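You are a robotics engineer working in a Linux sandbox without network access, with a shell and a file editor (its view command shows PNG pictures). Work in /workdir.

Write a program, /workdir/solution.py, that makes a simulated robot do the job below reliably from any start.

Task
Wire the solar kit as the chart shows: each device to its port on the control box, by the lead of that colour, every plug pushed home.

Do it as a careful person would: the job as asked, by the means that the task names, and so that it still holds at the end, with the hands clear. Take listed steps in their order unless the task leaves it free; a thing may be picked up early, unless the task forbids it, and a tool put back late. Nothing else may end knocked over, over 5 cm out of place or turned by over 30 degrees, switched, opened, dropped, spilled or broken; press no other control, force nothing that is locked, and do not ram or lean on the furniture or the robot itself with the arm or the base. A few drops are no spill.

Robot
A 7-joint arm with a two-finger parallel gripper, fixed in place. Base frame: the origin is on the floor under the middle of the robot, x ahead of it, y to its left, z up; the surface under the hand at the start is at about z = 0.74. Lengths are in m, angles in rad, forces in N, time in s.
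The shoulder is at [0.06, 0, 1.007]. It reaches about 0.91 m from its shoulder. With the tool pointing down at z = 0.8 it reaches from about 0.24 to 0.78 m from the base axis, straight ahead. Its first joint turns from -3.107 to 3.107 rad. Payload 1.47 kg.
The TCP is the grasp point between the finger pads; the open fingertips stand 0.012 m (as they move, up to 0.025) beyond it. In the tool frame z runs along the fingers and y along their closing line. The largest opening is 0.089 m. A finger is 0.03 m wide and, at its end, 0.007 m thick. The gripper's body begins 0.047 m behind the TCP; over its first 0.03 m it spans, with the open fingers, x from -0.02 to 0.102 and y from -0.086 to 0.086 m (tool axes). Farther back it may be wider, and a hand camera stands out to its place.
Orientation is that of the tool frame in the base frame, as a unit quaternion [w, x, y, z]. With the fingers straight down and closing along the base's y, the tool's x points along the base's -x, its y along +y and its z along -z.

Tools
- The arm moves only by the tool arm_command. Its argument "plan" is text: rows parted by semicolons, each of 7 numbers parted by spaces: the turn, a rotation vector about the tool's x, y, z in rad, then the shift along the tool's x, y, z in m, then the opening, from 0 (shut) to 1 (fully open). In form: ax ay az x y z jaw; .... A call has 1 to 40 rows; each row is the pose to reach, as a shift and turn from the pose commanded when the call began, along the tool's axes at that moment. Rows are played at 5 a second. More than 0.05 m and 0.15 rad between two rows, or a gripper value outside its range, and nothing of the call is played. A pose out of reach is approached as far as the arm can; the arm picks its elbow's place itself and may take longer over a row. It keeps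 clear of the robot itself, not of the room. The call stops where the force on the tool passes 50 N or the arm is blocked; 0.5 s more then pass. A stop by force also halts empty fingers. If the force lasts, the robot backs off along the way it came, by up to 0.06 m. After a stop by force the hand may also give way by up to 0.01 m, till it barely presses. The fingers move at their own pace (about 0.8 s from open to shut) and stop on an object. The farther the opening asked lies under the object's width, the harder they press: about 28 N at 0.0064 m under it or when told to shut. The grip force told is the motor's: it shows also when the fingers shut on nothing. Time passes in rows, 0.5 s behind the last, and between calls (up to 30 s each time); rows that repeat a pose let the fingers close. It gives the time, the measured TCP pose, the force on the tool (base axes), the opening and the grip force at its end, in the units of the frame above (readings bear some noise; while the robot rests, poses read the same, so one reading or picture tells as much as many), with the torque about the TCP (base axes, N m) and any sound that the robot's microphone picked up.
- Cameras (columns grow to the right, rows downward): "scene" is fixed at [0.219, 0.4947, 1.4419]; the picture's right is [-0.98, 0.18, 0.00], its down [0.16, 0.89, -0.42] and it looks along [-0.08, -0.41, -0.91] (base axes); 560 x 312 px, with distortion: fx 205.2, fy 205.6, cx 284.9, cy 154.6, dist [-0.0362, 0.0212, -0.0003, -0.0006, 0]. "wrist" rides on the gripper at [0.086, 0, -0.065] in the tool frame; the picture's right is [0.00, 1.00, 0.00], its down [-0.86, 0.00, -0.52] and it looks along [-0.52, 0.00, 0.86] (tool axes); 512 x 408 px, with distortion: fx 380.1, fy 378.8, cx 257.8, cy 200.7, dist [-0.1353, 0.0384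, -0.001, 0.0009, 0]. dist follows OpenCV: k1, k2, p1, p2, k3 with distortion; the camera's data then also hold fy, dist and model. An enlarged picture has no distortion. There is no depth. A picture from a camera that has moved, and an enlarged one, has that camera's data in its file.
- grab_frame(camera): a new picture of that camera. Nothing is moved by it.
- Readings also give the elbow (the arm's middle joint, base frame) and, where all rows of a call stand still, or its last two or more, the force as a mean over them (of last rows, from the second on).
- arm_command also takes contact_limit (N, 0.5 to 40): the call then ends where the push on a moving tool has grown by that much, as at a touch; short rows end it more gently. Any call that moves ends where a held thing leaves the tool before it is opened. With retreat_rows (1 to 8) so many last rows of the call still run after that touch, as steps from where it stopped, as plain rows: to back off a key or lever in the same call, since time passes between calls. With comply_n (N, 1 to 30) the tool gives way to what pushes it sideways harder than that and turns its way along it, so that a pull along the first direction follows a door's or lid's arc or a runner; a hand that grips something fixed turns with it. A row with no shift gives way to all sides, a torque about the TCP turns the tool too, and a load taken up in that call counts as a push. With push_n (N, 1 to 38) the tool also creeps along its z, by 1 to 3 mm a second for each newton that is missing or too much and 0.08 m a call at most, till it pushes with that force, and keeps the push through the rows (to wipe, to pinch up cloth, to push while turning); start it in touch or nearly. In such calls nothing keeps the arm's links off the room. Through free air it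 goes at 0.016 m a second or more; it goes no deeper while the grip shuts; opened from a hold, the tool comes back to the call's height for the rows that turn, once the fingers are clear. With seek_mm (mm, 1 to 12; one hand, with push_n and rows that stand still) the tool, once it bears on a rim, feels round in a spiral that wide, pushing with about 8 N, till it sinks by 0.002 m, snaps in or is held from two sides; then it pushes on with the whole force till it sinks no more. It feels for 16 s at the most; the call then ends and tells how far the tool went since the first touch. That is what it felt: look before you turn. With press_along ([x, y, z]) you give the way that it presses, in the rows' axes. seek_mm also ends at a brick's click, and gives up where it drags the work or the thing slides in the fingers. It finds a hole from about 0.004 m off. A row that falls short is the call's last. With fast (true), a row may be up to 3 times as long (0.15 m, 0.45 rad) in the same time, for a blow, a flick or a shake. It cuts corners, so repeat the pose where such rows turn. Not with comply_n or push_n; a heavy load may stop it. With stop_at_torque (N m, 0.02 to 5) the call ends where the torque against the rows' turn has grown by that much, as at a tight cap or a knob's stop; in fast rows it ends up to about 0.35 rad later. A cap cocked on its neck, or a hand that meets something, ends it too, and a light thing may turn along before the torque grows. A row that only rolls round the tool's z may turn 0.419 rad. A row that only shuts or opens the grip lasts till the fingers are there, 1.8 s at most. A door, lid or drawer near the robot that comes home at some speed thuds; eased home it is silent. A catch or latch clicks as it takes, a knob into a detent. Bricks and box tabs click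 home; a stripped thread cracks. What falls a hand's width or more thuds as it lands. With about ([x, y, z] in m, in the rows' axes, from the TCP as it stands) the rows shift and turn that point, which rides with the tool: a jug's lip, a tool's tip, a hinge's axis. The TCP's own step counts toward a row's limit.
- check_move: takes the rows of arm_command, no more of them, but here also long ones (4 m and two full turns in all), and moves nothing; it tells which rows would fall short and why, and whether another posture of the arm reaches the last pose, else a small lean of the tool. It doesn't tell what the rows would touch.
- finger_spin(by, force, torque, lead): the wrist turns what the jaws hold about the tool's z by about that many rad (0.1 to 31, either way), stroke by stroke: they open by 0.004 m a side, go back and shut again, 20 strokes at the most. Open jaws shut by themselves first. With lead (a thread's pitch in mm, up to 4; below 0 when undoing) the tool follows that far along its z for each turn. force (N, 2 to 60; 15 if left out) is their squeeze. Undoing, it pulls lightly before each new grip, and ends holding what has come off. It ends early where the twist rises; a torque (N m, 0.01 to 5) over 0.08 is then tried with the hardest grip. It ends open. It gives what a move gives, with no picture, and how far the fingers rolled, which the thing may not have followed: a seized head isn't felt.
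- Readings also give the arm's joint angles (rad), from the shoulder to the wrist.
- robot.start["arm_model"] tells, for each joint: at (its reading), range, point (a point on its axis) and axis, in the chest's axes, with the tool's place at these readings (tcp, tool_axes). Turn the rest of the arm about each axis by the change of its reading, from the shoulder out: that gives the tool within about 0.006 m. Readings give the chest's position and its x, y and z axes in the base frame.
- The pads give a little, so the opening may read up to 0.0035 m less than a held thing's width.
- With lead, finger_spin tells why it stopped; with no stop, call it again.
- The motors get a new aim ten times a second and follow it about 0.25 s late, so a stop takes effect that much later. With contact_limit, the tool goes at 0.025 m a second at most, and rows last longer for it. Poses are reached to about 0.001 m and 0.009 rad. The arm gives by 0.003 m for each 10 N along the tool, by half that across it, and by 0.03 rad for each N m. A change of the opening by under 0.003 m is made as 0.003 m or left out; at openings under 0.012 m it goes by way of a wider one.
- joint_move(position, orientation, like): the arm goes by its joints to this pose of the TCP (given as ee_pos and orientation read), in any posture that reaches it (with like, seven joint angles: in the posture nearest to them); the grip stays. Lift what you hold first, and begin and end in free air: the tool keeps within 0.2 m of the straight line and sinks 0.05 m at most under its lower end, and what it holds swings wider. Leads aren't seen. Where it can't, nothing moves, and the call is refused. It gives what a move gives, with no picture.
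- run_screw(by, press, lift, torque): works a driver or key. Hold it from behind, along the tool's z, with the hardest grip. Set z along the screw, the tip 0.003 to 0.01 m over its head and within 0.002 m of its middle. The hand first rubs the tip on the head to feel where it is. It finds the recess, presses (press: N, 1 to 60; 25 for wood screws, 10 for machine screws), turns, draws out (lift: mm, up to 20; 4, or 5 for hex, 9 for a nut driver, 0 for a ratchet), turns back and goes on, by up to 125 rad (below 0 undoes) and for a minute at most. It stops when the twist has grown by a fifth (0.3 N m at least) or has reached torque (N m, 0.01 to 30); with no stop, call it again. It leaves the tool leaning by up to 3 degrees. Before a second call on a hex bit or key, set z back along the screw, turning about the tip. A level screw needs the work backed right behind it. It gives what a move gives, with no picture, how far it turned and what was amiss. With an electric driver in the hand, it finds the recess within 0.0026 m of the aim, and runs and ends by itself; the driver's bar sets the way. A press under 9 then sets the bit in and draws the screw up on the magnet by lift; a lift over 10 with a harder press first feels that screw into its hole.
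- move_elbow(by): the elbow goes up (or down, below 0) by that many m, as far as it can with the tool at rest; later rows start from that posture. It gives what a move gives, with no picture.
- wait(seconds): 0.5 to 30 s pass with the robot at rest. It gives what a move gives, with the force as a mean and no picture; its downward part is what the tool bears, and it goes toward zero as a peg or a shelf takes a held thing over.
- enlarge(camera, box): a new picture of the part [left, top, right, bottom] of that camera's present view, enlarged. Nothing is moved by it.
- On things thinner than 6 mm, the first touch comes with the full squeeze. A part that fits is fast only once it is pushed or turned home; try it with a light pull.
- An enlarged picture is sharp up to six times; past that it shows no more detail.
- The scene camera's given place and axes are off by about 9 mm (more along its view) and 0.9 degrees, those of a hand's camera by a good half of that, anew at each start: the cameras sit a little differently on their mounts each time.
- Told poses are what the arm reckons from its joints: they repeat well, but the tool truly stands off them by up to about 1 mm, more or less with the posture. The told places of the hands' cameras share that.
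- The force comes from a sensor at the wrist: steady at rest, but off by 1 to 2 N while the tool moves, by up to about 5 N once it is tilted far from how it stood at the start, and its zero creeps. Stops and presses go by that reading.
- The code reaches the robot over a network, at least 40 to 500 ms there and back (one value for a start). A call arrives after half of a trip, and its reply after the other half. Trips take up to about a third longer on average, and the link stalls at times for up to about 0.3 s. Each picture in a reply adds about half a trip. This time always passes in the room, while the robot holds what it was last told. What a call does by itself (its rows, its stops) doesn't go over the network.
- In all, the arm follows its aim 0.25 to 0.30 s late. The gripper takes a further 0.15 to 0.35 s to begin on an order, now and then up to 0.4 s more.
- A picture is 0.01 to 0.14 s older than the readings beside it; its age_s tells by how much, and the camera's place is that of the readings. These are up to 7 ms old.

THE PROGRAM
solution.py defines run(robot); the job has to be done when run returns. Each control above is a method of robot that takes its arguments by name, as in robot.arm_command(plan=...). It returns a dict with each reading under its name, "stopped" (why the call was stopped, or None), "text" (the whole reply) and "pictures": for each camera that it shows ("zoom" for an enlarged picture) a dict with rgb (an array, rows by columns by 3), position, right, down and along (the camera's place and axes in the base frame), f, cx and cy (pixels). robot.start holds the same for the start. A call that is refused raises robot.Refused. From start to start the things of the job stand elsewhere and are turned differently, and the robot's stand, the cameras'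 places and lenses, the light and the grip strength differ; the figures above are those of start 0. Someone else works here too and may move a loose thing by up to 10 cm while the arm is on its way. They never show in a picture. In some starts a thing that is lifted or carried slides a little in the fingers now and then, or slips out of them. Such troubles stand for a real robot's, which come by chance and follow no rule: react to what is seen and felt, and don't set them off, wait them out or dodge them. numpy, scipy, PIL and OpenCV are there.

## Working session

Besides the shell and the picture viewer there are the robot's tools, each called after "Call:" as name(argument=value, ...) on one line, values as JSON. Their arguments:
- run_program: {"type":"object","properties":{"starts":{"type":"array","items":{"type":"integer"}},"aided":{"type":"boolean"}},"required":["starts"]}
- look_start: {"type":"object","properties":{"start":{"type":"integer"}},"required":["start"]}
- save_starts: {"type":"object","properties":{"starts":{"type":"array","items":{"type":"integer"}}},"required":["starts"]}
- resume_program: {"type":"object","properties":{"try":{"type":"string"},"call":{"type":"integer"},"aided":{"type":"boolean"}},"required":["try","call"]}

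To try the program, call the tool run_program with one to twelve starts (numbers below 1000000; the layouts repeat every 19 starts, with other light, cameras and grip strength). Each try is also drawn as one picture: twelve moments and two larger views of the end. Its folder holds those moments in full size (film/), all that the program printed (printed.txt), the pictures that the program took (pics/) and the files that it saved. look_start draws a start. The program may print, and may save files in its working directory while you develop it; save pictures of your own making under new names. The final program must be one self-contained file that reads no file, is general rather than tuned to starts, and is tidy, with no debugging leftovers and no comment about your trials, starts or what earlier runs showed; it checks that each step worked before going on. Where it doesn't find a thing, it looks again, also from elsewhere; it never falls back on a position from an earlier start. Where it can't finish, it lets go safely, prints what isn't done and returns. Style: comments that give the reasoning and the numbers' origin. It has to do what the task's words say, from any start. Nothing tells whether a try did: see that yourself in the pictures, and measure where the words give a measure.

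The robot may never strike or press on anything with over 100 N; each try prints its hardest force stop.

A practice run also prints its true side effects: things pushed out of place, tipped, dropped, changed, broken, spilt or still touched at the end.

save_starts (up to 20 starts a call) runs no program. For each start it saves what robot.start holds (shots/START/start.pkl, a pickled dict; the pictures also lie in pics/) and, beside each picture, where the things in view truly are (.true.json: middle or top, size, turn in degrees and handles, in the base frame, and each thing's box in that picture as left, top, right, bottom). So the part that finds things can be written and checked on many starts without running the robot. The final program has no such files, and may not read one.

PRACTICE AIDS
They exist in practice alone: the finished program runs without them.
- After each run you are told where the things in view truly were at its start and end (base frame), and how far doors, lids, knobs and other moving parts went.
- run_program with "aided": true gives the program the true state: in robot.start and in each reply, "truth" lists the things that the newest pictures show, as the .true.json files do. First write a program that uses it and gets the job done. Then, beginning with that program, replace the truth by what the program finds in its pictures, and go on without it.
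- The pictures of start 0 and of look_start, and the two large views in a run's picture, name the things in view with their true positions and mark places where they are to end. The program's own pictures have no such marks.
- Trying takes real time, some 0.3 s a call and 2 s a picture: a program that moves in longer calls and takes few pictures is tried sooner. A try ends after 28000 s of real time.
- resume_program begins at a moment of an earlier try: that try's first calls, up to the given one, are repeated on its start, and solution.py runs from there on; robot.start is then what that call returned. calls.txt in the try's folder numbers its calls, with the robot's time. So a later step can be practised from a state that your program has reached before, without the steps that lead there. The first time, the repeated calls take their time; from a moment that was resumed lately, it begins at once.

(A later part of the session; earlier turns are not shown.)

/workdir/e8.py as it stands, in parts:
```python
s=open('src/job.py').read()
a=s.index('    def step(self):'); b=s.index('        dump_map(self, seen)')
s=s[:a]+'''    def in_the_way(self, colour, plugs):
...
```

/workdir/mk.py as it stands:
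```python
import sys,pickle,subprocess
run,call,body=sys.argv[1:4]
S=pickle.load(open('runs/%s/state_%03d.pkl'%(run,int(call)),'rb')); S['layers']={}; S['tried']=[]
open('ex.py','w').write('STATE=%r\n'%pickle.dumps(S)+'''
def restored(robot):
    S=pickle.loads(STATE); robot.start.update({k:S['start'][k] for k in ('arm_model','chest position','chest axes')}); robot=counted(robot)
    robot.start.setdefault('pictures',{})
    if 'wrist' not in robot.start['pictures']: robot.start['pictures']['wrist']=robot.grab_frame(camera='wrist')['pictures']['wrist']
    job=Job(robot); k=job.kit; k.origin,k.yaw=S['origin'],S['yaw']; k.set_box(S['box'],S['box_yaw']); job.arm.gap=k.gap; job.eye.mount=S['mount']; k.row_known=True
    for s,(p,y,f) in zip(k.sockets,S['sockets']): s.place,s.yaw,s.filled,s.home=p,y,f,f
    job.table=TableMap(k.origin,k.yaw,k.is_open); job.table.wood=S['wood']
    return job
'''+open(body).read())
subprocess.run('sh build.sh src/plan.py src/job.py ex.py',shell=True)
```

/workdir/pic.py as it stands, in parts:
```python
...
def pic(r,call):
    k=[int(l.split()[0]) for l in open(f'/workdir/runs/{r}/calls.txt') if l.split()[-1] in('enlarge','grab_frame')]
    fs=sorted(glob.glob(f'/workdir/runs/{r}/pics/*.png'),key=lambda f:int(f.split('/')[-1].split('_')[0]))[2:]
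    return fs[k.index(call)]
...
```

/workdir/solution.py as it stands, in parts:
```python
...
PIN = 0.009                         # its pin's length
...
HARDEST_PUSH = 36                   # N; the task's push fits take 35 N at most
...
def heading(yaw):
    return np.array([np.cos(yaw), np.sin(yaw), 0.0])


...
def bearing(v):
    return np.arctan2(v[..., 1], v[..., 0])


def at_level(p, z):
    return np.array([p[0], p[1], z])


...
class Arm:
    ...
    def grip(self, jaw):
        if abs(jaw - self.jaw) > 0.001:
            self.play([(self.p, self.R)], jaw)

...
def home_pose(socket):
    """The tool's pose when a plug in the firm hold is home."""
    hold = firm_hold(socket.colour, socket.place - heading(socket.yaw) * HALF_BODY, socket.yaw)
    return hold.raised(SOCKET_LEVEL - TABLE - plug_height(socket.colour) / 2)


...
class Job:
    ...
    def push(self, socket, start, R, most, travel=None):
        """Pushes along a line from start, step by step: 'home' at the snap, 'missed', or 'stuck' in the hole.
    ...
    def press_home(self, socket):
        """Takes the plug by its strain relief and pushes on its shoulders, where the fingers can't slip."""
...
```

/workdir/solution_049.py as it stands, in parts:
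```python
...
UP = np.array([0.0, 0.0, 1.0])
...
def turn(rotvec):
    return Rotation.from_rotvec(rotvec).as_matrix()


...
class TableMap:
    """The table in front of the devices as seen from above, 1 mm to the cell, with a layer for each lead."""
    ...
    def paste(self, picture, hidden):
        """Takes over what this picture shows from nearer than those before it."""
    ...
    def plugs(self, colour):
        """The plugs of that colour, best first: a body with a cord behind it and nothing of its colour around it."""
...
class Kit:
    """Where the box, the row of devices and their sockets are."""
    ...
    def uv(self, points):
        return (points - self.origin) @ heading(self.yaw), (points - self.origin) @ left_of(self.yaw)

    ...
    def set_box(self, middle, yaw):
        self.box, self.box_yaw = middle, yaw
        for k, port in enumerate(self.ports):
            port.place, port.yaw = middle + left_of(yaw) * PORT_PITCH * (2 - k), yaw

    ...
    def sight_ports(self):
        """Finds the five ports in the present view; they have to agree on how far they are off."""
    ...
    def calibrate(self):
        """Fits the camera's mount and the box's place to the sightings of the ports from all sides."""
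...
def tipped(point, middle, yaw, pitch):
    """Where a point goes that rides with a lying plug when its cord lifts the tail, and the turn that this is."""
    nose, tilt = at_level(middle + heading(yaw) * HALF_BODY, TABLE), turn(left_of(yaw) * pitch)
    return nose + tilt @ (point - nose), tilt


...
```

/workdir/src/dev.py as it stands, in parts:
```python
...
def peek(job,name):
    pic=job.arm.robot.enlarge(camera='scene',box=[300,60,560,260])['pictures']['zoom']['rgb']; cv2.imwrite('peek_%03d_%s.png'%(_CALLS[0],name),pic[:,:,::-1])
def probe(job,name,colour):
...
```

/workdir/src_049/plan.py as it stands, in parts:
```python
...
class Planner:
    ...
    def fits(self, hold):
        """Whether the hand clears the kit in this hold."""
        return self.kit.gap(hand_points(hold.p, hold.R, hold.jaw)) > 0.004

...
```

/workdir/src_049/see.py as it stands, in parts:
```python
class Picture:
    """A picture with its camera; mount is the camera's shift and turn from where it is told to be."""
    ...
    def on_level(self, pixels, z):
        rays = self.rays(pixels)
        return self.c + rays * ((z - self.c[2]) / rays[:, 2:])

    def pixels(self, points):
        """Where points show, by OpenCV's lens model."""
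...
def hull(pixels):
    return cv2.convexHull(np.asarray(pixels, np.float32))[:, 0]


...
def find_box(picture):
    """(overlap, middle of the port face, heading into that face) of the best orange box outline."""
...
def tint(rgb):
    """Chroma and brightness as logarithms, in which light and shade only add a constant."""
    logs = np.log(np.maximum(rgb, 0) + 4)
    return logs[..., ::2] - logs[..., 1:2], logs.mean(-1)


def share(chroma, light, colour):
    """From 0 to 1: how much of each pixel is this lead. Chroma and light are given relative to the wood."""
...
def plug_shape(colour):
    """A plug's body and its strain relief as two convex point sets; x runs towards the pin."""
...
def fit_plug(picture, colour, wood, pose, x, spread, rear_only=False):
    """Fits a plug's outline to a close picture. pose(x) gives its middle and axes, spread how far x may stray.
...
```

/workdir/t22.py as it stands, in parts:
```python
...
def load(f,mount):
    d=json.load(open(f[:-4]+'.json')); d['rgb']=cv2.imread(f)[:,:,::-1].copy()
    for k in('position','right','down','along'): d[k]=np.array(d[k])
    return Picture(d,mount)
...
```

```bash
cd /workdir && cat src/kit.py
```

```text
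class Eye:
    """The hand camera."""

    def __init__(self, arm):
        self.arm, self.mount = arm, np.zeros(6)
        self.first = Picture(arm.robot.start['pictures']['wrist'])
        self.place, self.axes = arm.R.T @ (self.first.c - arm.p), arm.R.T @ self.first.R

    def facing(self, target, R, distance, above=0.0):
        """The TCP's place at which the target shows that far off, and by that angle above the picture's middle."""
        return target - R @ (self.place + self.axes @ (0, -np.sin(above), np.cos(above)) * distance)

    def go(self, target, R, distance, above=0.0):
        """Turns the camera on a target, if the hand has room there."""
        p = self.facing(target, R, distance, above)
        return self.arm.gap(hand_points(p, R, self.arm.jaw)) > 0.006 and self.arm.reach(p, R)

    def look(self):
        return Picture(self.arm.robot.grab_frame(camera='wrist')['pictures']['wrist'], self.mount)

    def fingers(self, picture):
        """The part of a picture that the fingers hide."""
        arm, hidden = self.arm, np.zeros((picture.height, picture.width), np.uint8)
        for side in (-1, 1):
            finger = block((-0.017, 0.017), side * (arm.jaw / 2 + np.array([-0.003, 0.02])), (-0.02, TIP))
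            cv2.fillConvexPoly(hidden, hull(picture.pixels(finger @ arm.R.T + arm.p)).astype(np.int32), 1)
        return hidden

    def zoom(self, points):
        """An enlarged picture of the part of the present view that holds these points."""
        arm, size = self.arm, np.array([self.first.width, self.first.height])
        local = (points - arm.p) @ arm.R - self.place
        uv = self.first.pixels(self.first.c + local @ self.axes @ self.first.R.T)
        # The box keeps the picture's shape, and past six times there is no more detail.
        extent = np.ceil(size * np.clip((np.ptp(uv, axis=0) / size).max(), 1 / 6, 1))
        corner = np.clip(np.round((uv.min(0) + uv.max(0) - extent) / 2), 0, size - extent)
        reply = arm.robot.enlarge(camera='wrist', box=[int(v) for v in (*corner, *corner + extent)])
        return Picture(reply['pictures']['zoom'], self.mount)


@dataclass(eq=False)
class Socket:
    name: str
    colour: str
    place: np.ndarray = None    # the middle of its mouth, once it is found
    yaw: float = 0.0            # the way into it
    filled: bool = False        # its plug is in it
    home: bool = False          # and has been heard to snap home
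    firm: bool = False          # and has stood the hardest push since
    sightings: list = field(default_factory=list)

    def around(self, sideways, up):
        """The corners of a patch of its face."""
        return placed(block((0,), (-sideways, sideways), (0,)), self.place, self.yaw)[[0, 0, 1, 1]] + np.outer(
            (-up, up, -up, up), UP)


class Kit:
    """Where the box, the row of devices and their sockets are."""

    def __init__(self, eye):
        self.eye, self.arm = eye, eye.arm
        self.ports = [Socket(port + ' port', colour) for colour, port, _ in CHART]
        self.devices = [Socket(device, colour) for colour, _, device in CHART]
        self.sockets = self.ports + self.devices
        self.box = self.box_yaw = self.origin = self.yaw = None
        self.spots, self.row_known = [], False

    def point(self, u, v, z=TABLE):
        """Row axes: u runs into the devices' faces from their line, v to the left from the box."""
        return at_level(self.origin + u * heading(self.yaw) + v * left_of(self.yaw), z)

    def uv(self, points):
        return (points - self.origin) @ heading(self.yaw), (points - self.origin) @ left_of(self.yaw)

    def box_gap(self, points):
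        local = points - self.box
        return np.maximum.reduce([-local @ heading(self.box_yaw), np.abs(local @ left_of(self.box_yaw)) - BOX[1] / 2,
                                  points[..., 2] - TABLE - BOX[2]])

    def gaps(self, points):
        """How far each point is from the box, from the devices (taken as one wall) and from the plugs in place."""
        (u, v), z = self.uv(points), points[..., 2]
        wall = np.maximum(-u, z - DEVICE_TOP)
        lamps = [device.place for device in self.devices[1:3] if device.place is not None]
        if len(lamps) == 2:
            wall = np.maximum(wall, BOX_BAY - np.abs(v - self.uv(np.mean(lamps, 0))[1]))
        gaps = [wall, 0.15 - u, self.box_gap(points)]      # the chart stands 0.26 behind
        for socket in self.sockets:
            if socket.filled:
                local = points - socket.place
                gaps.append(np.maximum.reduce([-local @ heading(socket.yaw) - 0.045, local[..., 2] - 0.008,
                                               np.abs(local @ left_of(socket.yaw)) - 0.009, -local[..., 2] - 0.02]))
        return np.minimum.reduce(gaps)

    def gap(self, points):
        return self.gaps(points).min()

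    def is_open(self, points):
        """Which points lie on the table in front of the kit."""
        u, v = self.uv(points)
        return (self.gaps(points) > 0) & (u > TABLE_FRONT - 0.01) & (v > TABLE_RIGHT - 0.01) & (v < TABLE_LEFT + 0.01)

    def box_stayed(self, picture, hidden):
        """Whether the box's top is orange all over, as far as this picture shows it."""
        edge = at_level(self.box, TABLE + BOX[2])
        top = placed(patch((0.006, BOX[0] - 0.006), BOX[1] / 2 - 0.006), edge, self.box_yaw)
        rgb, inside = picture.sample(top[None], hidden)
        return inside.mean() < 0.3 or is_orange(rgb)[inside].mean() > 0.9

    def set_box(self, middle, yaw):
        self.box, self.box_yaw = middle, yaw
        for k, port in enumerate(self.ports):
            port.place, port.yaw = middle + left_of(yaw) * PORT_PITCH * (2 - k), yaw

    def find_box(self, azimuth):
        """Looks for the box from high up, first at this azimuth and then further and further round."""
        self.arm.grip(FULL_OPENING)     # half-shut fingers would hide it
        for swing in (0, 0.5, -0.5, 1.1, -1.1):
            aim, lean = azimuth + swing, 0.0
            while lean < 0.3 and self.arm.reach(heading(aim) * 0.36 + UP * 1.12, tool(aim, lean)):
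                overlap, middle, yaw = find_box(self.eye.look())
                log('box', overlap, middle, yaw)
                if overlap > 0.87:
                    self.set_box(middle, yaw)
                    return True
                if overlap < 0.4:
                    break
                aim, lean = bearing(middle), lean + 0.2
        return False

    def sight_ports(self):
        """Finds the five ports in the present view; they have to agree on how far they are off."""
        picture = self.eye.zoom(np.vstack([port.around(0.028, 0.022) for port in self.ports]))
        best = {port: socket_spots(picture, port.place, port.yaw, port.colour == USB_LEAD, (0.017, 0.012))[:1]
                for port in self.ports}
        best = {port: spots[0] for port, spots in best.items() if spots and spots[0].score > 0.4}
        if len(best) < 3:
            return False
        shifts = np.array([spot.place() - port.place for port, spot in best.items()])
        agree = np.linalg.norm(shifts - np.median(shifts, 0), axis=1) < 0.004
        log('  ports', ['%.2f' % spot.score for spot in best.values()], np.median(shifts, 0), agree.sum())
        if agree.sum() < 3:
            return False
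        for port in itertools.compress(best, agree):
            port.sightings.append(best[port])
        return True

    def calibrate(self):
        """Fits the camera's mount and the box's place to the sightings of the ports from all sides."""
        spots = [(2 - k, spot) for k, port in enumerate(self.ports) for spot in port.sightings]

        def errors(x):
            pictures = {spot.picture: Picture(spot.picture.data, x[:6]) for _, spot in spots}
            misses = [(pictures[spot.picture].pixels(x[6:9] + left_of(x[9]) * PORT_PITCH * k) - spot.pixel)
                      / spot.picture.K[0, 0] for k, spot in spots]
            # Sightings are good to about 0.002 rad; the mount is off by about 5 mm and half a degree.
            return np.r_[np.ravel(misses) / 0.002, x[:3] / 0.005, x[3:6] / 0.009, (x[8] - SOCKET_LEVEL) / 0.0005]

        fit = least_squares(errors, np.r_[self.eye.mount, self.box, self.box_yaw], loss='soft_l1', x_scale=0.001)
        self.eye.mount = fit.x[:6]
        self.set_box(at_level(fit.x[6:9], SOCKET_LEVEL), fit.x[9])
        log('  fit', fit.x, 'rms %.2f' % np.sqrt(np.mean(fit.fun[:-7] ** 2)))
        return np.sqrt(np.mean(fit.fun[:-7] ** 2)) < 2.5

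    def study_box(self):
        """Looks at the ports from five sides: turning the camera about them shows how it sits on its mount."""
        self.origin, self.yaw, self.arm.gap = self.box, self.box_yaw, self.gap
        self.arm.grip(0.03)
        seen = 0
        for port in self.ports:
            port.sightings = []
        for swing, lean, distance in ((0, 0.3, 0.27), (0, 0.65, 0.21), (-0.6, 0.35, 0.24), (0, 0.2, 0.21),
                                      (0.6, 0.35, 0.24), (0.3, 0.5, 0.25), (-0.3, 0.5, 0.25)):
            if seen < 5 and self.eye.go(self.box, tool(self.box_yaw + swing, lean), distance) and self.sight_ports():
                seen += 1
                fits = self.calibrate()
        self.origin, self.yaw = self.box, self.box_yaw
        return seen >= 4 and fits

    def measure(self, socket, reach, least=0.4):
        """The socket as the present view shows it within reach (sideways, up) of where it is thought to be."""
        picture = self.eye.zoom(socket.around(reach[0] + 0.013, reach[1] + 0.012))
        spots = socket_spots(picture, socket.place, socket.yaw, socket.colour == USB_LEAD, reach)
        log('  measure', socket.name, [('%.2f' % s.score, s.kind(), s.place() - socket.place) for s in spots[:2]])
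        return spots[0] if spots and spots[0].score > least else None

    def correct(self, socket, place):
        """Moves a socket to where it was seen; a port takes the whole box along."""
        if socket in self.ports:
            self.set_box(self.box + place - socket.place, self.box_yaw)
        else:
            socket.place = place

    def find_devices(self, swing=0.0, close=False):
        """Goes along the row: at first higher than any device, since the box may stand askew to it."""
        for v in (0.23, -0.22, -0.39):
            middle, R = self.point(0, v, SOCKET_LEVEL), tool(self.yaw + swing, 0.4 if close else 0.2)
            if (self.eye.go(middle, R, 0.28) if close and self.row_known else
                    self.arm.reach(at_level(self.eye.facing(middle, R, 0.4), DEVICE_TOP + 0.04), R)):
                picture = self.eye.zoom(np.array([middle + side * left_of(self.yaw) for side in (-0.15, 0.15)]))
                for usb, depth in itertools.product((False, True), ruler(0.01 if self.row_known else 0.13, 0.02)):
                    self.spots += socket_spots(picture, middle + depth * heading(self.yaw), self.yaw, usb, (0.13, 0.02))
                self.name_devices(self.fit_row())
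            if all(device.place is not None for device in self.devices):
                break

    def fit_row(self):
        """The devices' sockets stand on one line. Finds it and returns the spots on it, best first."""
        distinct = []
        for spot in sorted(self.spots, key=lambda spot: -spot.score):
            if (spot.score > (0.55 if spot.usb else 0.45) and spot.kind()
                    and abs((spot.place() - self.box) @ left_of(self.box_yaw)) > BOX[1] / 2 + 0.025
                    and all(np.linalg.norm(spot.place() - other.place()) > 0.015 for other in distinct)):
                distinct.append(spot)
        places = np.array([spot.place() for spot in distinct]).reshape(-1, 3)
        weights = np.array([spot.score for spot in distinct]) ** 3
        best, members = 0.0, np.zeros(len(places), bool)
        for a, b in itertools.permutations(places[:12], 2):
            yaw = bearing(a - b) - np.pi / 2
            near = np.abs((places - a) @ heading(yaw)) < 0.006
            if (np.linalg.norm(a - b) > 0.08 and abs(wrap(yaw - self.box_yaw)) < 0.6
                    and abs((self.box - a) @ heading(yaw)) < 0.13 and weights[near].sum() > best):
                best, members = weights[near].sum(), near
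        if best < 0.9:
            return []
        u, v = self.uv(places[members])
        slope, offset = np.polyfit(v, u, 1, w=weights[members])
        self.origin, self.yaw = self.point(offset, 0, SOCKET_LEVEL), self.yaw - np.arctan(slope)
        self.row_known = members.sum() >= 3
        return list(itertools.compress(distinct, members))

    def name_devices(self, spots):
        """A device is known by the face around its socket. Of the pale ones the round lamp's is the whiter."""
        dark, pale, teal, brown = ([spot for spot in spots if spot.kind() == kind]
                                   for kind in ('dark', 'pale', 'teal', 'brown'))
        lamps = sorted(pale[:2], key=lambda spot: -spot.ground.sum()) if len(pale) > 1 else []
        for device, found in zip(self.devices, (dark, lamps, lamps[1:], teal, brown)):
            device.yaw = self.yaw
            if found and self.row_known and device.place is None:
                device.place = found[0].place()
                log('  device', device.name, np.array(self.uv(device.place)), '%.2f' % found[0].score)

    def find_missing(self):
        """Looks for the devices that are not found yet from nearer, and from either side."""
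        for swing in (0.0, 0.4, -0.4):
            if any(device.place is None for device in self.devices):
                log('NOTE missing devices')
                self.find_devices(swing, close=True)

    def survey(self):
        """Finds the box and the devices. The fixed camera only tells where to begin, as it may not show the box."""
        overlap, middle, _ = find_box(Picture(self.arm.robot.start['pictures']['scene']))
        azimuth = bearing(middle) if overlap > 0.5 else 0.0
        for swing in (0, 0.2, -0.2):
            if self.find_box(azimuth + swing) and self.study_box():
                self.find_devices()
                self.find_missing()
                return True
        return False
```

```bash
cd /workdir && ls runs/048_start116/state_* | head -2; cat > e20.py <<'EOF'
def run(robot):
    job=restored(robot); arm=job.arm; arm.jaw=0; s=job.kit.devices[0]; start=arm.p.copy()
    s.yaw=bearing(-arm.R[:,0]); R=home_pose(s)[1]
    s.place=s.place+at_level(start+heading(s.yaw)*(PIN+0.006)-home_pose(s)[0],0)
    log('start',start,home_pose(s)[0],s.place,'opening',arm.opening, arm.reply['finger_force'] if 'finger_force' in arm.reply else '')
    probe(job,'before','yellow')
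    r=job.push(s,start,R,HARDEST_PUSH); log('insert',r); probe(job,'pushed','yellow'); s.filled=True
    arm.grip(0.021); job.press_home(s)
    peek(job,'end')
EOF
python3 mk.py 048_start116 $(ls runs/048_start116/state_* | head -1 | sed 's/.*state_0*//;s/.pkl//') e20.py; tail -12 solution.py | cut -c1-200
```

```text
runs/048_start116/state_028.pkl
runs/048_start116/state_065.pkl
    for s,(p,y,f) in zip(k.sockets,S['sockets']): s.place,s.yaw,s.filled,s.home=p,y,f,f
    job.table=TableMap(k.origin,k.yaw,k.is_open); job.table.wood=S['wood']
    return job
def run(robot):
    job=restored(robot); arm=job.arm; arm.jaw=0; s=job.kit.devices[0]; start=arm.p.copy()
    s.yaw=bearing(-arm.R[:,0]); R=home_pose(s)[1]
    s.place=s.place+at_level(start+heading(s.yaw)*(PIN+0.006)-home_pose(s)[0],0)
    log('start',start,home_pose(s)[0],s.place,'opening',arm.opening, arm.reply['finger_force'] if 'finger_force' in arm.reply else '')
    probe(job,'before','yellow')
    r=job.push(s,start,R,HARDEST_PUSH); log('insert',r); probe(job,'pushed','yellow'); s.filled=True
    arm.grip(0.021); job.press_home(s)
    peek(job,'end')
```

Call:
resume_program(try="049_start96", call=255, aided=true)

```text
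start 96: the program ran to its end; ended at 664 s after 23 calls; force stops 0; side effects: none; picture: runs/050_start96/film.png
truly, at the start (base frame, m): yellow lead middle [0.474, 0.184, 0.742]; yellow plug middle [0.387, 0.075, 0.746], turned 151.0 degrees; yellow plug middle [0.426, 0.053, 0.746], turned 151.0 degrees; red lead middle [0.383, -0.136, 0.743]; red plug middle [0.296, -0.029, 0.746], turned 37.0 degrees; red plug middle [0.332, -0.006, 0.746], turned 30.0 degrees; blue lead middle [0.331, 0.355, 0.742]; blue plug middle [0.295, 0.22, 0.746], turned 174.0 degrees; blue plug middle [0.34, 0.216, 0.746], turned 174.0 degrees; green lead middle [0.523, 0.344, 0.761]; green plug middle [0.46, 0.228, 0.746], turned 152.0 degrees; green plug middle [0.502, 0.209, 0.746], turned 154.0 degrees; white lead middle [0.445, -0.18, 0.743]; white plug middle [0.479, -0.045, 0.745], turned -24.0 degrees; white plug middle [0.52, -0.064, 0.745], turned -23.0 degrees; control box middle [0.605, 0.129, 0.793], turned -85.0 degrees
truly, at the end (base frame, m): yellow lead middle [0.41, 0.294, 0.748]; yellow plug middle [0.53, 0.199, 0.776], turned -85.0 degrees; yellow plug middle [0.526, 0.435, 0.747], turned -59.0 degrees; red lead middle [0.422, -0.095, 0.742]; red plug middle [0.295, -0.035, 0.746], turned 65.0 degrees; red plug middle [0.314, -0.014, 0.747], turned 70.0 degrees; blue lead middle [0.33, 0.355, 0.742]; blue plug middle [0.295, 0.22, 0.746], turned 174.0 degrees; blue plug middle [0.339, 0.215, 0.747], turned 178.0 degrees; green lead middle [0.462, -0.043, 0.77]; green plug middle [0.54, 0.085, 0.776], turned 92.0 degrees; green plug middle [0.54, -0.149, 0.777], turned 89.0 degrees; white lead middle [0.44, -0.112, 0.766]; white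 plug middle [0.543, 0.046, 0.776], turned -81.0 degrees; white plug middle [0.54, -0.279, 0.775], turned 88.0 degrees; red tape gun middle [0.438, 0.699, 0.769], turned 2.0 degrees
```

```bash
cd /workdir && cat runs/050_start96/log.txt
```

```text
start [0.513  0.4199 0.7949] [0.528  0.4199 0.7968] [0.554  0.4199 0.775 ] opening 0.0129 27.8
    PROBE before [6.1 0.3 2. ] yaw 4 tilt 104 z [0.761, 0.789]
       [ 0.1 -0.3  0.1] [0. 0. 0.] [0. 0.]
       [ 0.4  0.8 -0.2] [-1.8  0.9  0. ] [0. 0.]
       [ 0.5  0.8 -0.2] [-4.8  1.6 -0.1] [0. 0.]
       [ 0.5  0.5 -0.6] [-7.5  1.1  0.2] [0. 0.]
       [ 0.2  0.1 -0.2] [-11.1  -0.1   1.4] [0.05 0.  ]
       [ 0.6 -0.1 -1.3] [-10.8   0.2   0.6] [0.   0.04]
       [ 0.9  0.4 -1.6] [-11.5   0.2  -1.3] [-0.05  0.  ]
       [ 0.5  0.4 -1. ] [-11.    1.9  -2.5] [ 0.   -0.04]
insert missed
    PROBE pushed [6.4 0.  2.5] yaw 5 tilt 105 z [0.763, 0.791]
    PROBE loose [ -0.3  15.1 -27.7] yaw 33 tilt 93 z [0.738, 0.756]
    at [ 0.2    -0.2205  0.5838] [0.6 0.2 0.3]
    at [ 0.1    -0.2205  0.4838] [0.6 0.1 0.2]
    PROBE gripped [ 18.7  15.3 -25.2] yaw 31 tilt 93 z [0.738, 0.756]
       [-0.2  0.5  0.4] [0. 0. 0.] [0. 0.]
    insert pressed-missed opening 0.0000 call 20
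```

```bash
cd /workdir && sed -n '/^def fit_plug/,/^def [a-z_]*(/p' src/see.py; sed -n '/^def plug_outline/,/^def fit/p' src/see.py; grep -n "^def \|^class " src/see.py src/table.py; cat t40.py; sed -n '/^class Picture/,/^def /p' src/see.py
```

```text
def fit_plug(picture, colour, wood, pose, x, spread, rear_only=False):
    """Fits a plug's outline to a close picture. pose(x) gives its middle and axes, spread how far x may stray.

    Returns x and the share of the outline's area that disagrees with the picture.
    """
    shape = plug_shape(colour)

    def depth(parts, x, pixels):
        middle, axes = pose(x)
        depths = []
        for part in parts:
            corners = picture.pixels(middle + part @ axes.T)
            corners = corners[cv2.convexHull(np.float32(corners), returnPoints=False)[:, 0]]    # in full precision
            inward = unit(np.roll(corners, -1, 0) - corners)[:, ::-1] * (-1, 1)
            depths.append((pixels @ inward.T - (corners * inward).sum(1)).min(1))
        return np.max(depths, 0)

    guess = x = np.array(x, float)
    spread = np.array(spread)
    millimetre = 0.001 * picture.K[0, 0] / np.linalg.norm(pose(x)[0] - picture.c)
    chroma, light = tint(cv2.GaussianBlur(picture.rgb.astype(np.float32), (0, 0), 1.2))
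    # Between the fingers or under the hand, a white plug is only about as bright as the open wood.
    seen = share(chroma - wood[:2], light - wood[2] + (0.9 if colour == 'white' else 0.5), colour)
    stride = max(1, int(millimetre / 3))
    grid = np.mgrid[:picture.width:stride, :picture.height:stride].reshape(2, -1).T
    cord = block((-HALF_BODY - 0.008, -0.05), (-0.005, 0.005), (-0.008, 0.004))
    left_out = (cord, block((0.008, 0.04), (-0.02, 0.02), (0, 0.007))) if rear_only else (cord,)
    for band, blur in ((5, 0.8), (2, 0.2)):
        pixels = grid[(depth(shape, x, grid) > -band * millimetre) & (depth(left_out, x, grid) < 0)]
        if len(pixels) < 50:
            return x, 1.0
        wanted = cv2.GaussianBlur(seen, (0, 0), blur * millimetre)[pixels[:, 1], pixels[:, 0]]

        def drawn(x):
            return 0.5 + 0.5 * np.tanh(depth(shape, x, pixels) / (1.4 * blur * millimetre))

        x = least_squares(lambda x: np.r_[(drawn(x) - wanted) * 4 * stride / millimetre, (x - guess) / spread], x,
                          bounds=(guess - 3.5 * spread, guess + 3.5 * spread), x_scale=spread, ftol=1e-3, max_nfev=12).x
    return x, np.abs(drawn(x) - wanted).sum() / max(drawn(x).sum(), 1)
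src/see.py:3:class Picture:
src/see.py:42:def blurred(image, across, down=0):
src/see.py:46:def hull(pixels):
src/see.py:50:def block(x, y, z):
src/see.py:55:def is_orange(rgb):
src/see.py:61:def find_box(picture):
src/see.py:88:def ruler(half, step):
src/see.py:93:class Spot:
src/see.py:113:def socket_spots(picture, middle, yaw, usb, reach):
src/see.py:157:def tint(rgb):
src/see.py:163:def share(chroma, light, colour):
src/see.py:174:def plug_shape(colour):
src/see.py:188:def fit_plug(picture, colour, wood, pose, x, spread, rear_only=False):
src/table.py:4:class Plug:
src/table.py:14:class TableMap:
src/table.py:148:def patch(along, outer, inner=0.0):
src/table.py:155:def placed(points, middle, yaw):
# t40.py RUN ox,oy,yaw_deg rounds : rebuilds table views of a clean run -> v/a.png
import sys,json,glob,cv2,numpy as np
from PIL import Image
from solution import *
from pic import pic
run=sys.argv[1]; ox,oy,yaw=map(float,sys.argv[2].split(',')); yaw=np.radians(yaw)
L=[l.split() for l in open(f'runs/{run}/calls.txt')]; G=[int(l[0]) for l in L if l[-1]=='grab_frame']
first=int(sys.argv[4]) if len(sys.argv)>4 else 1
T=[]
for r in map(int,sys.argv[3].split(',')):
    M=TableMap(np.array([ox,oy,0]),yaw,lambda p:np.ones(p.shape[:-1],bool)); out=np.zeros((*M.SHAPE,3),np.uint8); rng=np.full(M.SHAPE,9.)
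    for c in G[first+3*(r-1):first+3*r]:
        f=pic(run,c); d=json.load(open(f[:-4]+'.json')); d['rgb']=np.array(Image.open(f).convert('RGB')); d['position']=np.array(d['position'])
        P=Picture(d); rgb,ins=P.sample(M.cells); dist=np.linalg.norm(M.cells-P.c,axis=-1); b=ins&(dist<rng); rng[b]=dist[b]; out[b]=np.clip(rgb[b]*1.3,0,255)
    im=np.ascontiguousarray(out[::-1,::-1,::-1]); im=cv2.resize(im,None,fx=.75,fy=.75,interpolation=cv2.INTER_AREA); cv2.putText(im,'r%d'%r,(2,14),0,0.5,(0,255,255),1); T.append(im)
T+=[T[0]*0]*(-len(T)%2); cv2.imwrite('v/a.png',np.vstack([np.hstack(T[i:i+2]) for i in range(0,len(T),2)]))
class Picture:
    """A picture with its camera; mount is the camera's shift and turn from where it is told to be."""

    def __init__(self, data, mount=np.zeros(6)):
        self.data, self.rgb = data, data['rgb']
        self.height, self.width = self.rgb.shape[:2]
        told = Rotation.from_matrix(np.array([data['right'], data['down'], data['along']]).T).as_matrix()
        self.c, self.R = data['position'] + told @ mount[:3], told @ turn(mount[3:])
        self.K = np.array([[data['f'], 0, data['cx']], [0, data.get('fy', data['f']), data['cy']], [0, 0, 1.0]])
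        self.dist = np.array(data.get('dist', np.zeros(5)), float)

    def rays(self, pixels):
        flat = cv2.undistortPoints(np.array(pixels, float).reshape(-1, 1, 2), self.K, self.dist).reshape(-1, 2)
        return unit(np.c_[flat, np.ones(len(flat))] @ self.R.T)

    def on_level(self, pixels, z):
        rays = self.rays(pixels)
        return self.c + rays * ((z - self.c[2]) / rays[:, 2:])

    def pixels(self, points):
        """Where points show, by OpenCV's lens model."""
        local = (np.asarray(points) - self.c) @ self.R
        x, y = (np.clip(local[..., k] / np.maximum(local[..., 2], 1e-3), -2, 2) for k in (0, 1))
        k1, k2, p1, p2, k3 = self.dist
        r2 = x * x + y * y
        radial = 1 + r2 * (k1 + r2 * (k2 + r2 * k3))
        u = x * radial + 2 * p1 * x * y + p2 * (r2 + 2 * x * x)
        v = y * radial + 2 * p2 * x * y + p1 * (r2 + 2 * y * y)
        return np.stack([self.K[0, 0] * u + self.K[0, 2], self.K[1, 1] * v + self.K[1, 2]], -1)

    def sample(self, points, hidden=None):
        """The colours at a grid of points, and which of them show in the picture."""
        uv = self.pixels(points).astype(np.float32)
        inside = (uv > 0).all(-1) & (uv < (self.width - 1, self.height - 1)).all(-1)
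        if hidden is not None:
            inside &= cv2.remap(hidden, uv[..., 0], uv[..., 1], cv2.INTER_NEAREST) == 0
        return cv2.remap(self.rgb, uv[..., 0], uv[..., 1], cv2.INTER_CUBIC).astype(np.float32), inside


def blurred(image, across, down=0):
```

```bash
cd /workdir && sed -n '/^class TableMap/,$p' src/table.py; grep -h "pitch\|  fit \[" runs/048_*/log.txt | grep pitch | awk '{print $2}' | sort -n | tr '\n' ' '
```

```text
class TableMap:
    """The table in front of the devices as seen from above, 1 mm to the cell, with a layer for each lead."""
    STEP, FRONT, RIGHT, SHAPE = 0.001, -0.37, -0.52, (410, 1000)

    def __init__(self, origin, yaw, is_open):
        self.axes = np.array([heading(yaw), left_of(yaw)])
        self.corner = at_level(origin, TABLE + 0.005) + (self.FRONT, self.RIGHT) @ self.axes
        self.cells = self.corner + np.moveaxis(np.indices(self.SHAPE), 0, -1) * self.STEP @ self.axes
        self.open = is_open(self.cells)
        self.range = np.full(self.SHAPE, np.inf)
        self.layers = {colour: np.zeros(self.SHAPE, np.float32) for colour in TINTS}
        self.wood = None

    def paste(self, picture, hidden):
        """Takes over what this picture shows from nearer than those before it."""
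        rgb, inside = picture.sample(self.cells, hidden)
        inside &= self.open
        if inside.sum() < 1000:
            return
        chroma, light = tint(cv2.GaussianBlur(rgb, (0, 0), 0.7))
        typical = np.median(np.c_[chroma[inside], light[inside]], 0)
        if self.wood is None:
            self.wood = typical
        # The wood's own brightness is taken from the surroundings, since the arm's shadow lies across it.
        ground = cv2.medianBlur(np.uint8(np.where(inside, light, typical[2]) * 45), 71) / np.float32(45)
        distance = np.linalg.norm(self.cells - picture.c, axis=-1)
        better = inside & (distance < self.range + 0.02)
        self.range[better] = distance[better]
        for colour, layer in self.layers.items():
            layer[better] = share(chroma[better] - self.wood[:2], (light - ground)[better], colour)

    def read(self, layer, points):
        index = (points - self.corner) @ self.axes.T / self.STEP
        return map_coordinates(layer, np.moveaxis(index, -1, 0), order=1)

    def others(self, colour):
        return np.max([layer for name, layer in self.layers.items() if name != colour], 0)

    def plugs(self, colour):
        """The plugs of that colour, best first: a body with a cord behind it and nothing of its colour around it."""
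        own, side = self.layers[colour], plug_width(colour) / 2
        covered = np.maximum(own, 0.6 * self.others(colour))
        nose = HALF_BODY + (PIN if colour == USB_LEAD else 0)     # the USB shell is as bright as the body
        body, tail = patch((-0.013, 0.013), side - 0.001), patch((-0.036, -0.015), 0.001)
        around = ((0.5, patch((-0.013, 0.013), side + 0.004, side + 0.0015)),
                  (0.4, patch((nose + 0.002, nose + 0.007), side)),
                  (0.3, patch((-0.023, -0.016), side + 0.001, 0.0055)))

        def score(middle, yaw):
            return (self.read(covered, placed(body, middle, yaw)).mean(-1)
                    + 0.45 * self.read(covered, placed(tail, middle, yaw)).mean(-1)
                    - sum(weight * self.read(own, placed(part, middle, yaw)).mean(-1) for weight, part in around))

        fill = cv2.GaussianBlur(own, (0, 0), 4)[::3, ::3]
        seeds = np.argwhere(fill > 0.52)
        seeds = self.cells[::3, ::3][tuple(seeds[np.argsort(-fill[tuple(seeds.T)])[:300]].T)]
        yaws = np.linspace(-np.pi, np.pi, 32, endpoint=False)
        scores = np.array([score(seeds, np.full(len(seeds), yaw)) for yaw in yaws])
        found = []
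        while scores.size and scores.max() > 0.8 and len(found) < 4:
            k, i = np.unravel_index(scores.argmax(), scores.shape)
            x = np.array([*seeds[i, :2], yaws[k]])
            fit = minimize(lambda x: -score(at_level(x, 0), x[2]), x, method='Nelder-Mead', options=dict(
                initial_simplex=[x, *(x + np.diag([0.002, 0.002, 0.08]))], xatol=1e-3, fatol=1e-3))
            plug = Plug(colour, at_level(fit.x, TABLE + plug_height(colour) / 2), wrap(fit.x[2]), -fit.fun)
            scores[:, i] = 0
            scores[:, (np.abs((seeds - plug.middle) @ heading(plug.yaw)) < 0.026)
                   & (np.abs((seeds - plug.middle) @ left_of(plug.yaw)) < side + 0.002)] = 0
            found.append(plug)
        found = sorted((plug for plug in found if plug.score > 0.95), key=lambda plug: -plug.score)
        for plug in found:
            plug.cord = self.trace(colour, plug.middle - heading(plug.yaw) * 0.024, plug.yaw + np.pi, 0.3)
        # Bright parts of the robot's stand show at the table's front edge, but they have no cord.
        return [plug for plug in found if len(plug.cord) > 30 or (plug.middle - self.corner) @ self.axes[0] > 0.065]

    def cord_ends(self, colour):
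        """Both ends of the longest stretch of this lead's cord that shows, each as a plug with no score."""
        seeds, longest = self.cells[blurred(self.layers[colour], 1.5) > 0.55], []
        yaws = np.linspace(0, np.pi, 12, endpoint=False)
        for seed in seeds[::len(seeds) // 12 + 1]:
            yaw = yaws[self.read(self.layers[colour], placed(patch((-0.015, 0.015), 0), seed, yaws)).mean(1).argmax()]
            cord = np.vstack([self.trace(colour, seed, yaw, 0.45)[:0:-1], self.trace(colour, seed, yaw + np.pi, 0.45)])
            longest = max(longest, cord, key=len)
        ends = (longest, longest[::-1]) if len(longest) > 20 else ()
        return [Plug(colour, cord[0], bearing(cord[0] - cord[4]), 0.0, cord) for cord in ends]

    def covers(self, plug):
        """The colours of the leads that lie across this plug's cord: there they show, and it does not."""
        hidden = plug.cord[self.read(self.layers[plug.colour], plug.cord) < 0.3]
        return {colour for colour, layer in self.layers.items() if (self.read(layer, hidden) > 0.6).any()}

    def runs_under(self, plugs, colour):
        """Whether the cord of these plugs runs under the lead of that colour at more than one place."""
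        cord = np.vstack([np.linspace(plug.cord[:-1], plug.cord[1:], 4).reshape(-1, 3) for plug in plugs])
        hidden = cord[self.read(self.layers[plugs[0].colour], cord) < 0.3]
        under = hidden[self.read(self.layers[colour], hidden) > 0.6]
        return len(under) > 0 and np.linalg.norm(np.ptp(under, axis=0)) > 0.025

    def before(self, socket):
        """The colours of the leads that come close to a socket."""
        zone = placed(patch((-0.03, -0.004), 0.05), socket.place, socket.yaw)
        return {colour for colour, layer in self.layers.items() if (self.read(layer, zone) > 0.6).sum() > 8}

    def clutter(self, colour, cord, plug=None):
        """Two layers of all that lies about besides this cord and plug: anything, and what is thicker than a cord."""
        own = self.layers[colour].copy()
        outline = [(cord, 9)] + ([(placed(patch((-0.02, 0.024), 0), plug.middle, plug.yaw),
                                   round(plug_width(colour) / self.STEP) + 5)] if plug else [])
        for points, width in outline:
            cells = np.round((points - self.corner) @ self.axes.T / self.STEP).astype(np.int32)
            cv2.polylines(own, [cells[:, ::-1].copy()], False, 0, width)
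        anything = np.maximum(own, self.others(colour))
        thick = cv2.morphologyEx(np.uint8(anything > 0.5), cv2.MORPH_OPEN, np.ones((7, 7)))
        return np.float32(blurred(anything, 1) > 0.4), np.float32(cv2.dilate(thick, np.ones((3, 3))))

    def trace(self, colour, point, yaw, length):
        """Follows a cord from a point on, also under other cords. Returns its points, 4 mm apart."""
        ridge = cv2.GaussianBlur(self.layers[colour], (0, 0), 1.5)
        ridge = np.maximum(ridge, 0.35 * cv2.GaussianBlur(self.others(colour), (0, 0), 1.5))
        # Arcs 24 mm long, which may set off a little askew; a cord bends no tighter than a radius of 13 mm.
        askew, bend = (a.ravel() for a in np.meshgrid(np.linspace(-0.3, 0.3, 7), np.linspace(-0.3, 0.3, 13)))
        turns = askew[:, None] + bend[:, None] * np.arange(0.5, 6)
        points = [np.array(point)]
        while len(points) * CORD < length:
            steps = CORD * np.stack([np.cos(yaw + turns), np.sin(yaw + turns), 0 * turns], -1)
            value = self.read(ridge, points[-1] + steps.cumsum(1)).mean(1) - 0.15 * np.abs(askew) - 0.2 * np.abs(bend)
            k = value.argmax()
            if value[k] < 0.22:
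                break
            points.append(points[-1] + steps[k, 0])
            yaw += askew[k] + bend[k]
        return np.array(points)


def patch(along, outer, inner=0.0):
    """Points 2 mm apart or less that fill a strip on either side of the x axis."""
    x = np.linspace(*along, int((along[1] - along[0]) / 0.002) + 2)
    y = np.linspace(inner, outer, int((outer - inner) / 0.002) + 2)
    return block(x, np.unique(np.r_[-y, y]), (0,))


def placed(points, middle, yaw):
    """Points given along and across a heading, for one place or for many."""
    cos, sin = np.cos(yaw)[..., None], np.sin(yaw)[..., None]
    x, y = points[:, 0], points[:, 1]
    return np.asarray(middle)[..., None, :] + np.stack([x * cos - y * sin, x * sin + y * cos, 0 * x * cos], -1)
-0.03 -0.02 -0.02 -0.02 -0.02 -0.01 -0.01 -0.01 -0.01 -0.01 -0.01 -0.01 -0.01 -0.01 -0.00 -0.00 -0.00 -0.00 -0.00 -0.00 -0.00 0.00 0.00 0.00 0.00 0.01 0.01 0.01 0.01 0.01 0.01 0.02 0.02 0.03 0.03 0.03 0.04 0.04 0.06 0.08 0.08 0.08 0.09 0.10 0.10 0.12 0.14 0.17 0.22 0.23 0.27 0.27 0.27 0.28 0.28 0.28 0.29 0.29 0.29 0.29 0.29 0.30 0.30 0.31 0.32 0.33 0.34 0.35 0.36 0.39 0.42 0.42 0.42 0.42 0.43 0.44 0.46 0.47 0.49 0.51 0.52 0.52 0.56 0.57 0.57 
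```

```bash
cd /workdir && cat > t44.py <<'EOF'
# offline: mount of a clean run, and the fit of one close look
import sys,json,cv2,numpy as np,importlib.util
from PIL import Image
from pic import pic
import solution_049 as S
from solution_049 import *
def data(run,c):
    f=pic(run,c); d=json.load(open(f[:-4]+'.json')); d['rgb']=np.array(Image.open(f).convert('RGB')); d['position']=np.array(d['position']); return d
def calibrated(run):
    L=[l.split() for l in open(f'runs/{run}/calls.txt')]; E=[int(l[0]) for l in L if l[-1]=='enlarge']; G=[int(l[0]) for l in L if l[-1]=='grab_frame']
    class A: pass
    eye=A(); eye.arm=None; eye.mount=np.zeros(6); k=Kit(eye)
    o,m,y=find_box(Picture(data(run,max(g for g in G if g<E[0])))); k.set_box(m,y)
    for c in E[:5]:
        eye.zoom=lambda p:Picture(data(run,c),eye.mount)
        if k.sight_ports(): k.calibrate()
    k.origin,k.yaw=k.box,k.box_yaw
    return k,eye,E,G
if __name__=='__main__':
    run,c,colour=sys.argv[1],int(sys.argv[2]),sys.argv[3]
    k,eye,E,G=calibrated(run); print(eye.mount,k.box)
    M=TableMap(k.origin,k.yaw,lambda p:np.ones(p.shape[:-1],bool)&(k.uv(p)[0]<0))
    for g in [g for g in G if g<c][-3:]:
        P=Picture(data(run,g),eye.mount); M.paste(P,np.zeros((P.height,P.width),np.uint8))
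    P=Picture(data(run,c),eye.mount); mid=P.on_level([[P.width/2,P.height/2]],0.7465)[0]
    plug=min(M.plugs(colour),key=lambda p:np.linalg.norm(p.middle-mid)); print(plug.middle,plug.yaw,plug.score)
    lying=lambda x:(plug.middle+(x[0],x[1],0),plug.yaw+x[2],x[3])
    def pose(x):
        middle,tilt=tipped(lying(x)[0],*lying(x)); return middle,tilt@turn(UP*lying(x)[1])
    ims=[]
    for p0 in (0.3,0.0,0.6):
        x,mm=fit_plug(P,colour,M.wood,pose,(0,0,0,p0),(0.006,0.006,0.2,0.12)); print(p0,x,mm)
        im=P.rgb.copy(); m,a=pose(x)
        for part in plug_shape(colour): cv2.polylines(im,[hull(P.pixels(m+part@a.T)).astype(np.int32)],True,(255,0,255),1)
        ims.append(im[:,128:384])
    cv2.imwrite('v/a.png',cv2.resize(np.hstack(ims)[...,::-1],None,fx=1.6,fy=1.6))
EOF
python3 t44.py 049_start96 246 yellow; sed -n '/^def plug_shape/,/^def fit/p' src/see.py
```

```text
[0.0034044  0.00049035 0.00173085 0.00278652 0.00713255 0.00654332] [0.55084147 0.12311434 0.775     ]
[0.42850686 0.42607692 0.7465    ] 1.346412238213654 1.1773016452789307
0.3 [ 1.40781755e-04 -6.90935407e-03 -2.12751642e-02  3.14928777e-01] 0.447689381596403
0.0 [ 0.00044224 -0.00579835 -0.0181981   0.26974473] 0.4434119364862181
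0.6 [-0.000595   -0.0079469  -0.05530482  0.40354559] 0.600886943876903
def plug_shape(colour):
    """A plug's body and its strain relief as two convex point sets; x runs towards the pin."""
    def ring(x, radius):
        angles = np.linspace(0, 2 * np.pi, 20, endpoint=False)
        return np.c_[np.full(20, x), radius * np.cos(angles), radius * np.sin(angles)]

    y, z, bevel = plug_width(colour) / 2, plug_height(colour) / 2, 0.0009
    body = np.vstack([block((x,), (less - y, y - less), (less - z, z - less))
                      if colour == USB_LEAD else ring(x, y - less)
                      for end in (-1, 1) for x, less in ((end * HALF_BODY, bevel), (end * (HALF_BODY - bevel), 0))])
    shell = [block((HALF_BODY, HALF_BODY + PIN), (-0.006, 0.006), (-0.0022, 0.0022))] * (colour == USB_LEAD)
    return [body, np.vstack([ring(-HALF_BODY, 0.004), ring(-HALF_BODY - 0.01, 0.003)]), *shell]


def fit_plug(picture, colour, wood, pose, x, spread, rear_only=False):
```

View /workdir/v/a.png

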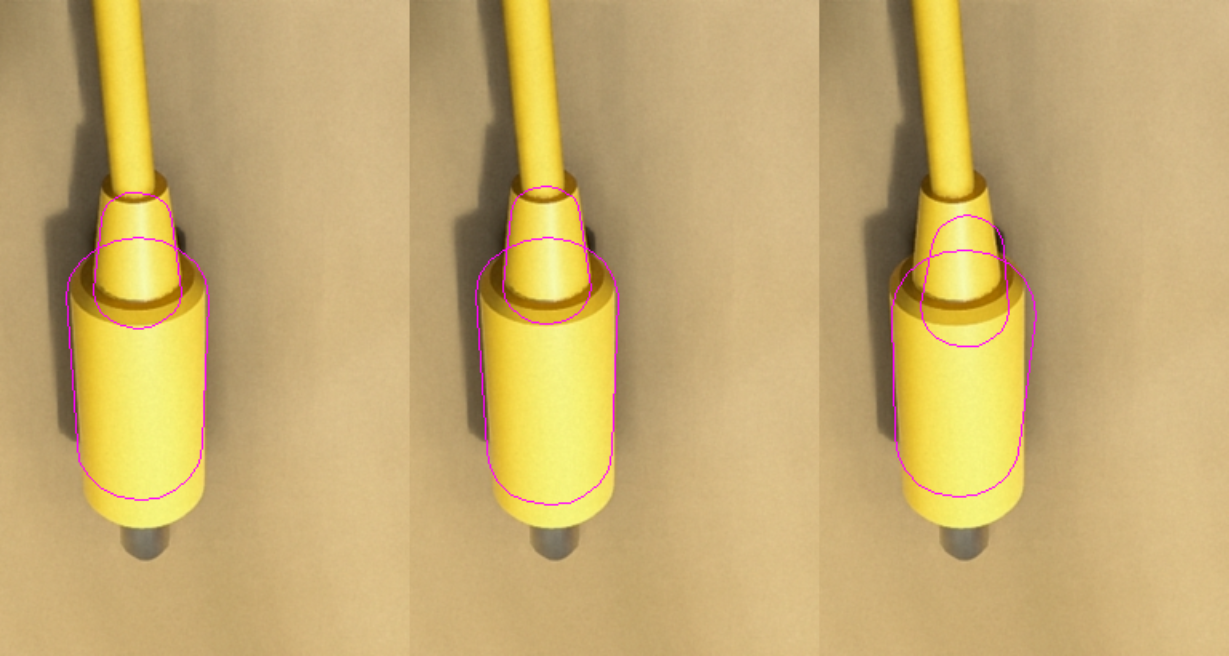

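```bash
cd /workdir && sed -n '/^def tint/,/^def plug_shape/p' src/see.py; cat >> t44.py <<'EOF'
    chroma,light=tint(cv2.GaussianBlur(P.rgb.astype(np.float32),(0,0),1.2)); seen=share(chroma-M.wood[:2],light-M.wood[2]+0.5,colour)
    print('wood',M.wood)
    for r in (140,190,220,250,280,300,320,380): print(r,P.rgb[r,216],(chroma-M.wood[:2])[r,216],P.rgb[r,235],(chroma-M.wood[:2])[r,235],'| wood',P.rgb[r,320],(chroma-M.wood[:2])[r,320])
    cv2.imwrite('v/a.png',np.hstack([P.rgb[...,::-1],cv2.cvtColor(np.uint8(seen*255),cv2.COLOR_GRAY2BGR)]))
EOF
python3 t44.py 049_start96 246 yellow | tail -9; grep -h "  fit \[" runs/04[0-8]_*/log.txt | grep mismatch | sed 's/.*mismatch //' | awk '{print $1}' | sort -n | awk '{a[NR]=$1} END{for(i=1;i<=20;i++) printf "%s ", a[int(NR*i/20)]; print NR}'
```

```text
def tint(rgb):
    """Chroma and brightness as logarithms, in which light and shade only add a constant."""
    logs = np.log(np.maximum(rgb, 0) + 4)
    return logs[..., ::2] - logs[..., 1:2], logs.mean(-1)


def share(chroma, light, colour):
    """From 0 to 1: how much of each pixel is this lead. Chroma and light are given relative to the wood."""
    size = np.hypot(*TINTS[colour])
    a, b = np.float32(TINTS[colour] / size)
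    along, across = chroma[..., 0] * a + chroma[..., 1] * b, np.abs(chroma[..., 0] * b - chroma[..., 1] * a)
    part = np.clip((along / size - 0.2) / 0.5, 0, 1) * np.clip((0.17 + 0.3 * along - across) / 0.1, 0, 1)
    if colour == 'white':
        return part * np.clip((light - 0.05) / 0.3, 0, 1) * (along < 2 * size)
    return part * np.clip((light + 1.7) / 0.3, 0, 1)


def plug_shape(colour):
wood [ 0.1484518  -0.36845446  4.8373036 ]
140 [247 247 165] [-0.14259481 -0.05002308] [224 187  68] [ 0.03489733 -0.6124263 ] | wood [210 182 133] [-0.01052332  0.05676889]
190 [160 108  10] [ 0.18938398 -1.2914755 ] [223 181  47] [ 0.07865  -1.112014] | wood [207 178 126] [-0.00094938  0.03159285]
220 [247 241 129] [-0.12666845 -0.24495268] [245 237 105] [-0.10801363 -0.4066987 ] | wood [206 177 124] [-0.00035    0.0324893]
250 [246 242 124] [-0.12890625 -0.28756952] [246 238 112] [-0.11848402 -0.35544014] | wood [209 181 130] [-0.00975943  0.04938173]
280 [246 241 121] [-0.13082075 -0.31488657] [246 242 118] [-0.12808084 -0.32644558] | wood [214 185 133] [-0.00914097  0.04314184]
300 [250 245 122] [-0.12868357 -0.3228016 ] [246 241 116] [-0.12786818 -0.33669376] | wood [214 185 131] [-0.00327969  0.03130484]
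320 [250 245 121] [-0.12906075 -0.33460426] [243 240 116] [-0.13241434 -0.32819748] | wood [210 182 128] [-0.00615454  0.02361012]
380 [201 171 114] [ 0.00823498 -0.01745844] [204 172 118] [ 0.01144981 -0.00963259] | wood [214 184 127] [0.00052404 0.00349569]
0.02 0.02 0.03 0.03 0.03 0.04 0.04 0.04 0.05 0.05 0.06 0.07 0.08 0.12 0.14 0.16 0.21 0.36 0.42 0.47 218
```

View /workdir/v/a.png

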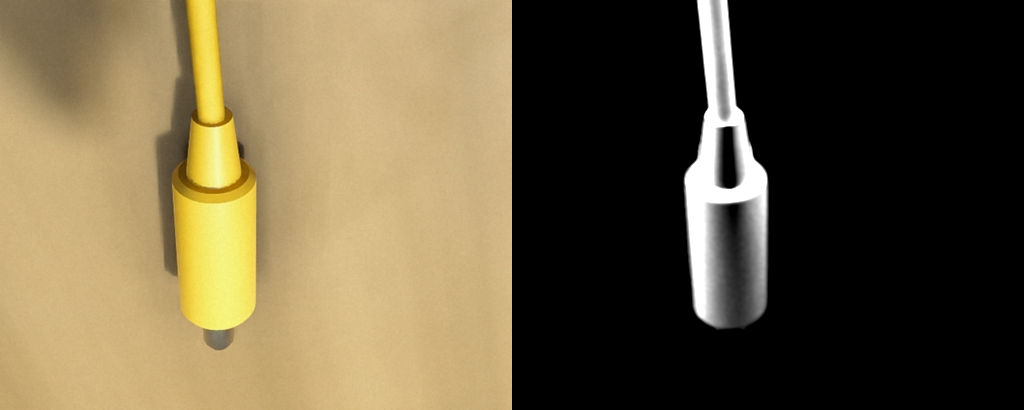

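```bash
cd /workdir && cat > t45.py <<'EOF'
import glob,re,collections
rows=[]
for f in sorted(glob.glob('runs/0[34]*_start*/log.txt')):
    col=p=None
    for l in open(f):
        if l.startswith('>> plug in'): col=l.split()[3]; p=None
        m=re.match(r'\s+pitch (\S+)',l)
        if m: p=float(m[1])
        m=re.match(r'\s+fit \[.*mismatch (\S+) call (\d+)',l)
        if m and p is not None: rows.append((col,p,float(m[1]),f.split('/')[1],int(m[2])))
import pickle; pickle.dump(rows,open('v/fits.pkl','wb'))
for c in ('yellow','red','blue','green','white'):
    r=[x for x in rows if x[0]==c]; print(c,len(r),'mm>0.2:',sum(x[2]>0.2 for x in r),'pitched',sum(x[1]>(0.42 if c=='white' else 0.12) for x in r))
for x in rows:
    if x[0]!='white' and (x[2]>0.2 or x[1]>0.12): print(x,end=' ')
EOF
python3 t45.py
```

```text
yellow 45 mm>0.2: 3 pitched 0
red 51 mm>0.2: 0 pitched 6
blue 47 mm>0.2: 0 pitched 4
green 48 mm>0.2: 1 pitched 3
white 89 mm>0.2: 31 pitched 15
('yellow', 0.05, 0.25, '039_start30', 451) ('green', 0.39, 0.09, '041_start37', 219) ('green', 0.16, 0.08, '041_start41', 129) ('green', 0.13, 0.23, '041_start41', 230) ('yellow', 0.1, 0.29, '041_start59', 339) ('red', 0.14, 0.07, '044_start43', 226) ('blue', 0.54, 0.11, '044_start44', 401) ('blue', 0.25, 0.05, '044_start45', 413) ('blue', 0.13, 0.04, '044_start55', 296) ('red', 0.14, 0.03, '044_start76', 419) ('yellow', 0.04, 0.21, '048_start154', 306) ('red', 0.34, 0.04, '048_start154', 362) ('blue', 0.17, 0.04, '048_start154', 589) ('red', 0.57, 0.13, '048_start173', 504) ('red', 0.56, 0.14, '048_start173', 521) ('red', 0.3, 0.04, '048_start192', 463) 
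```

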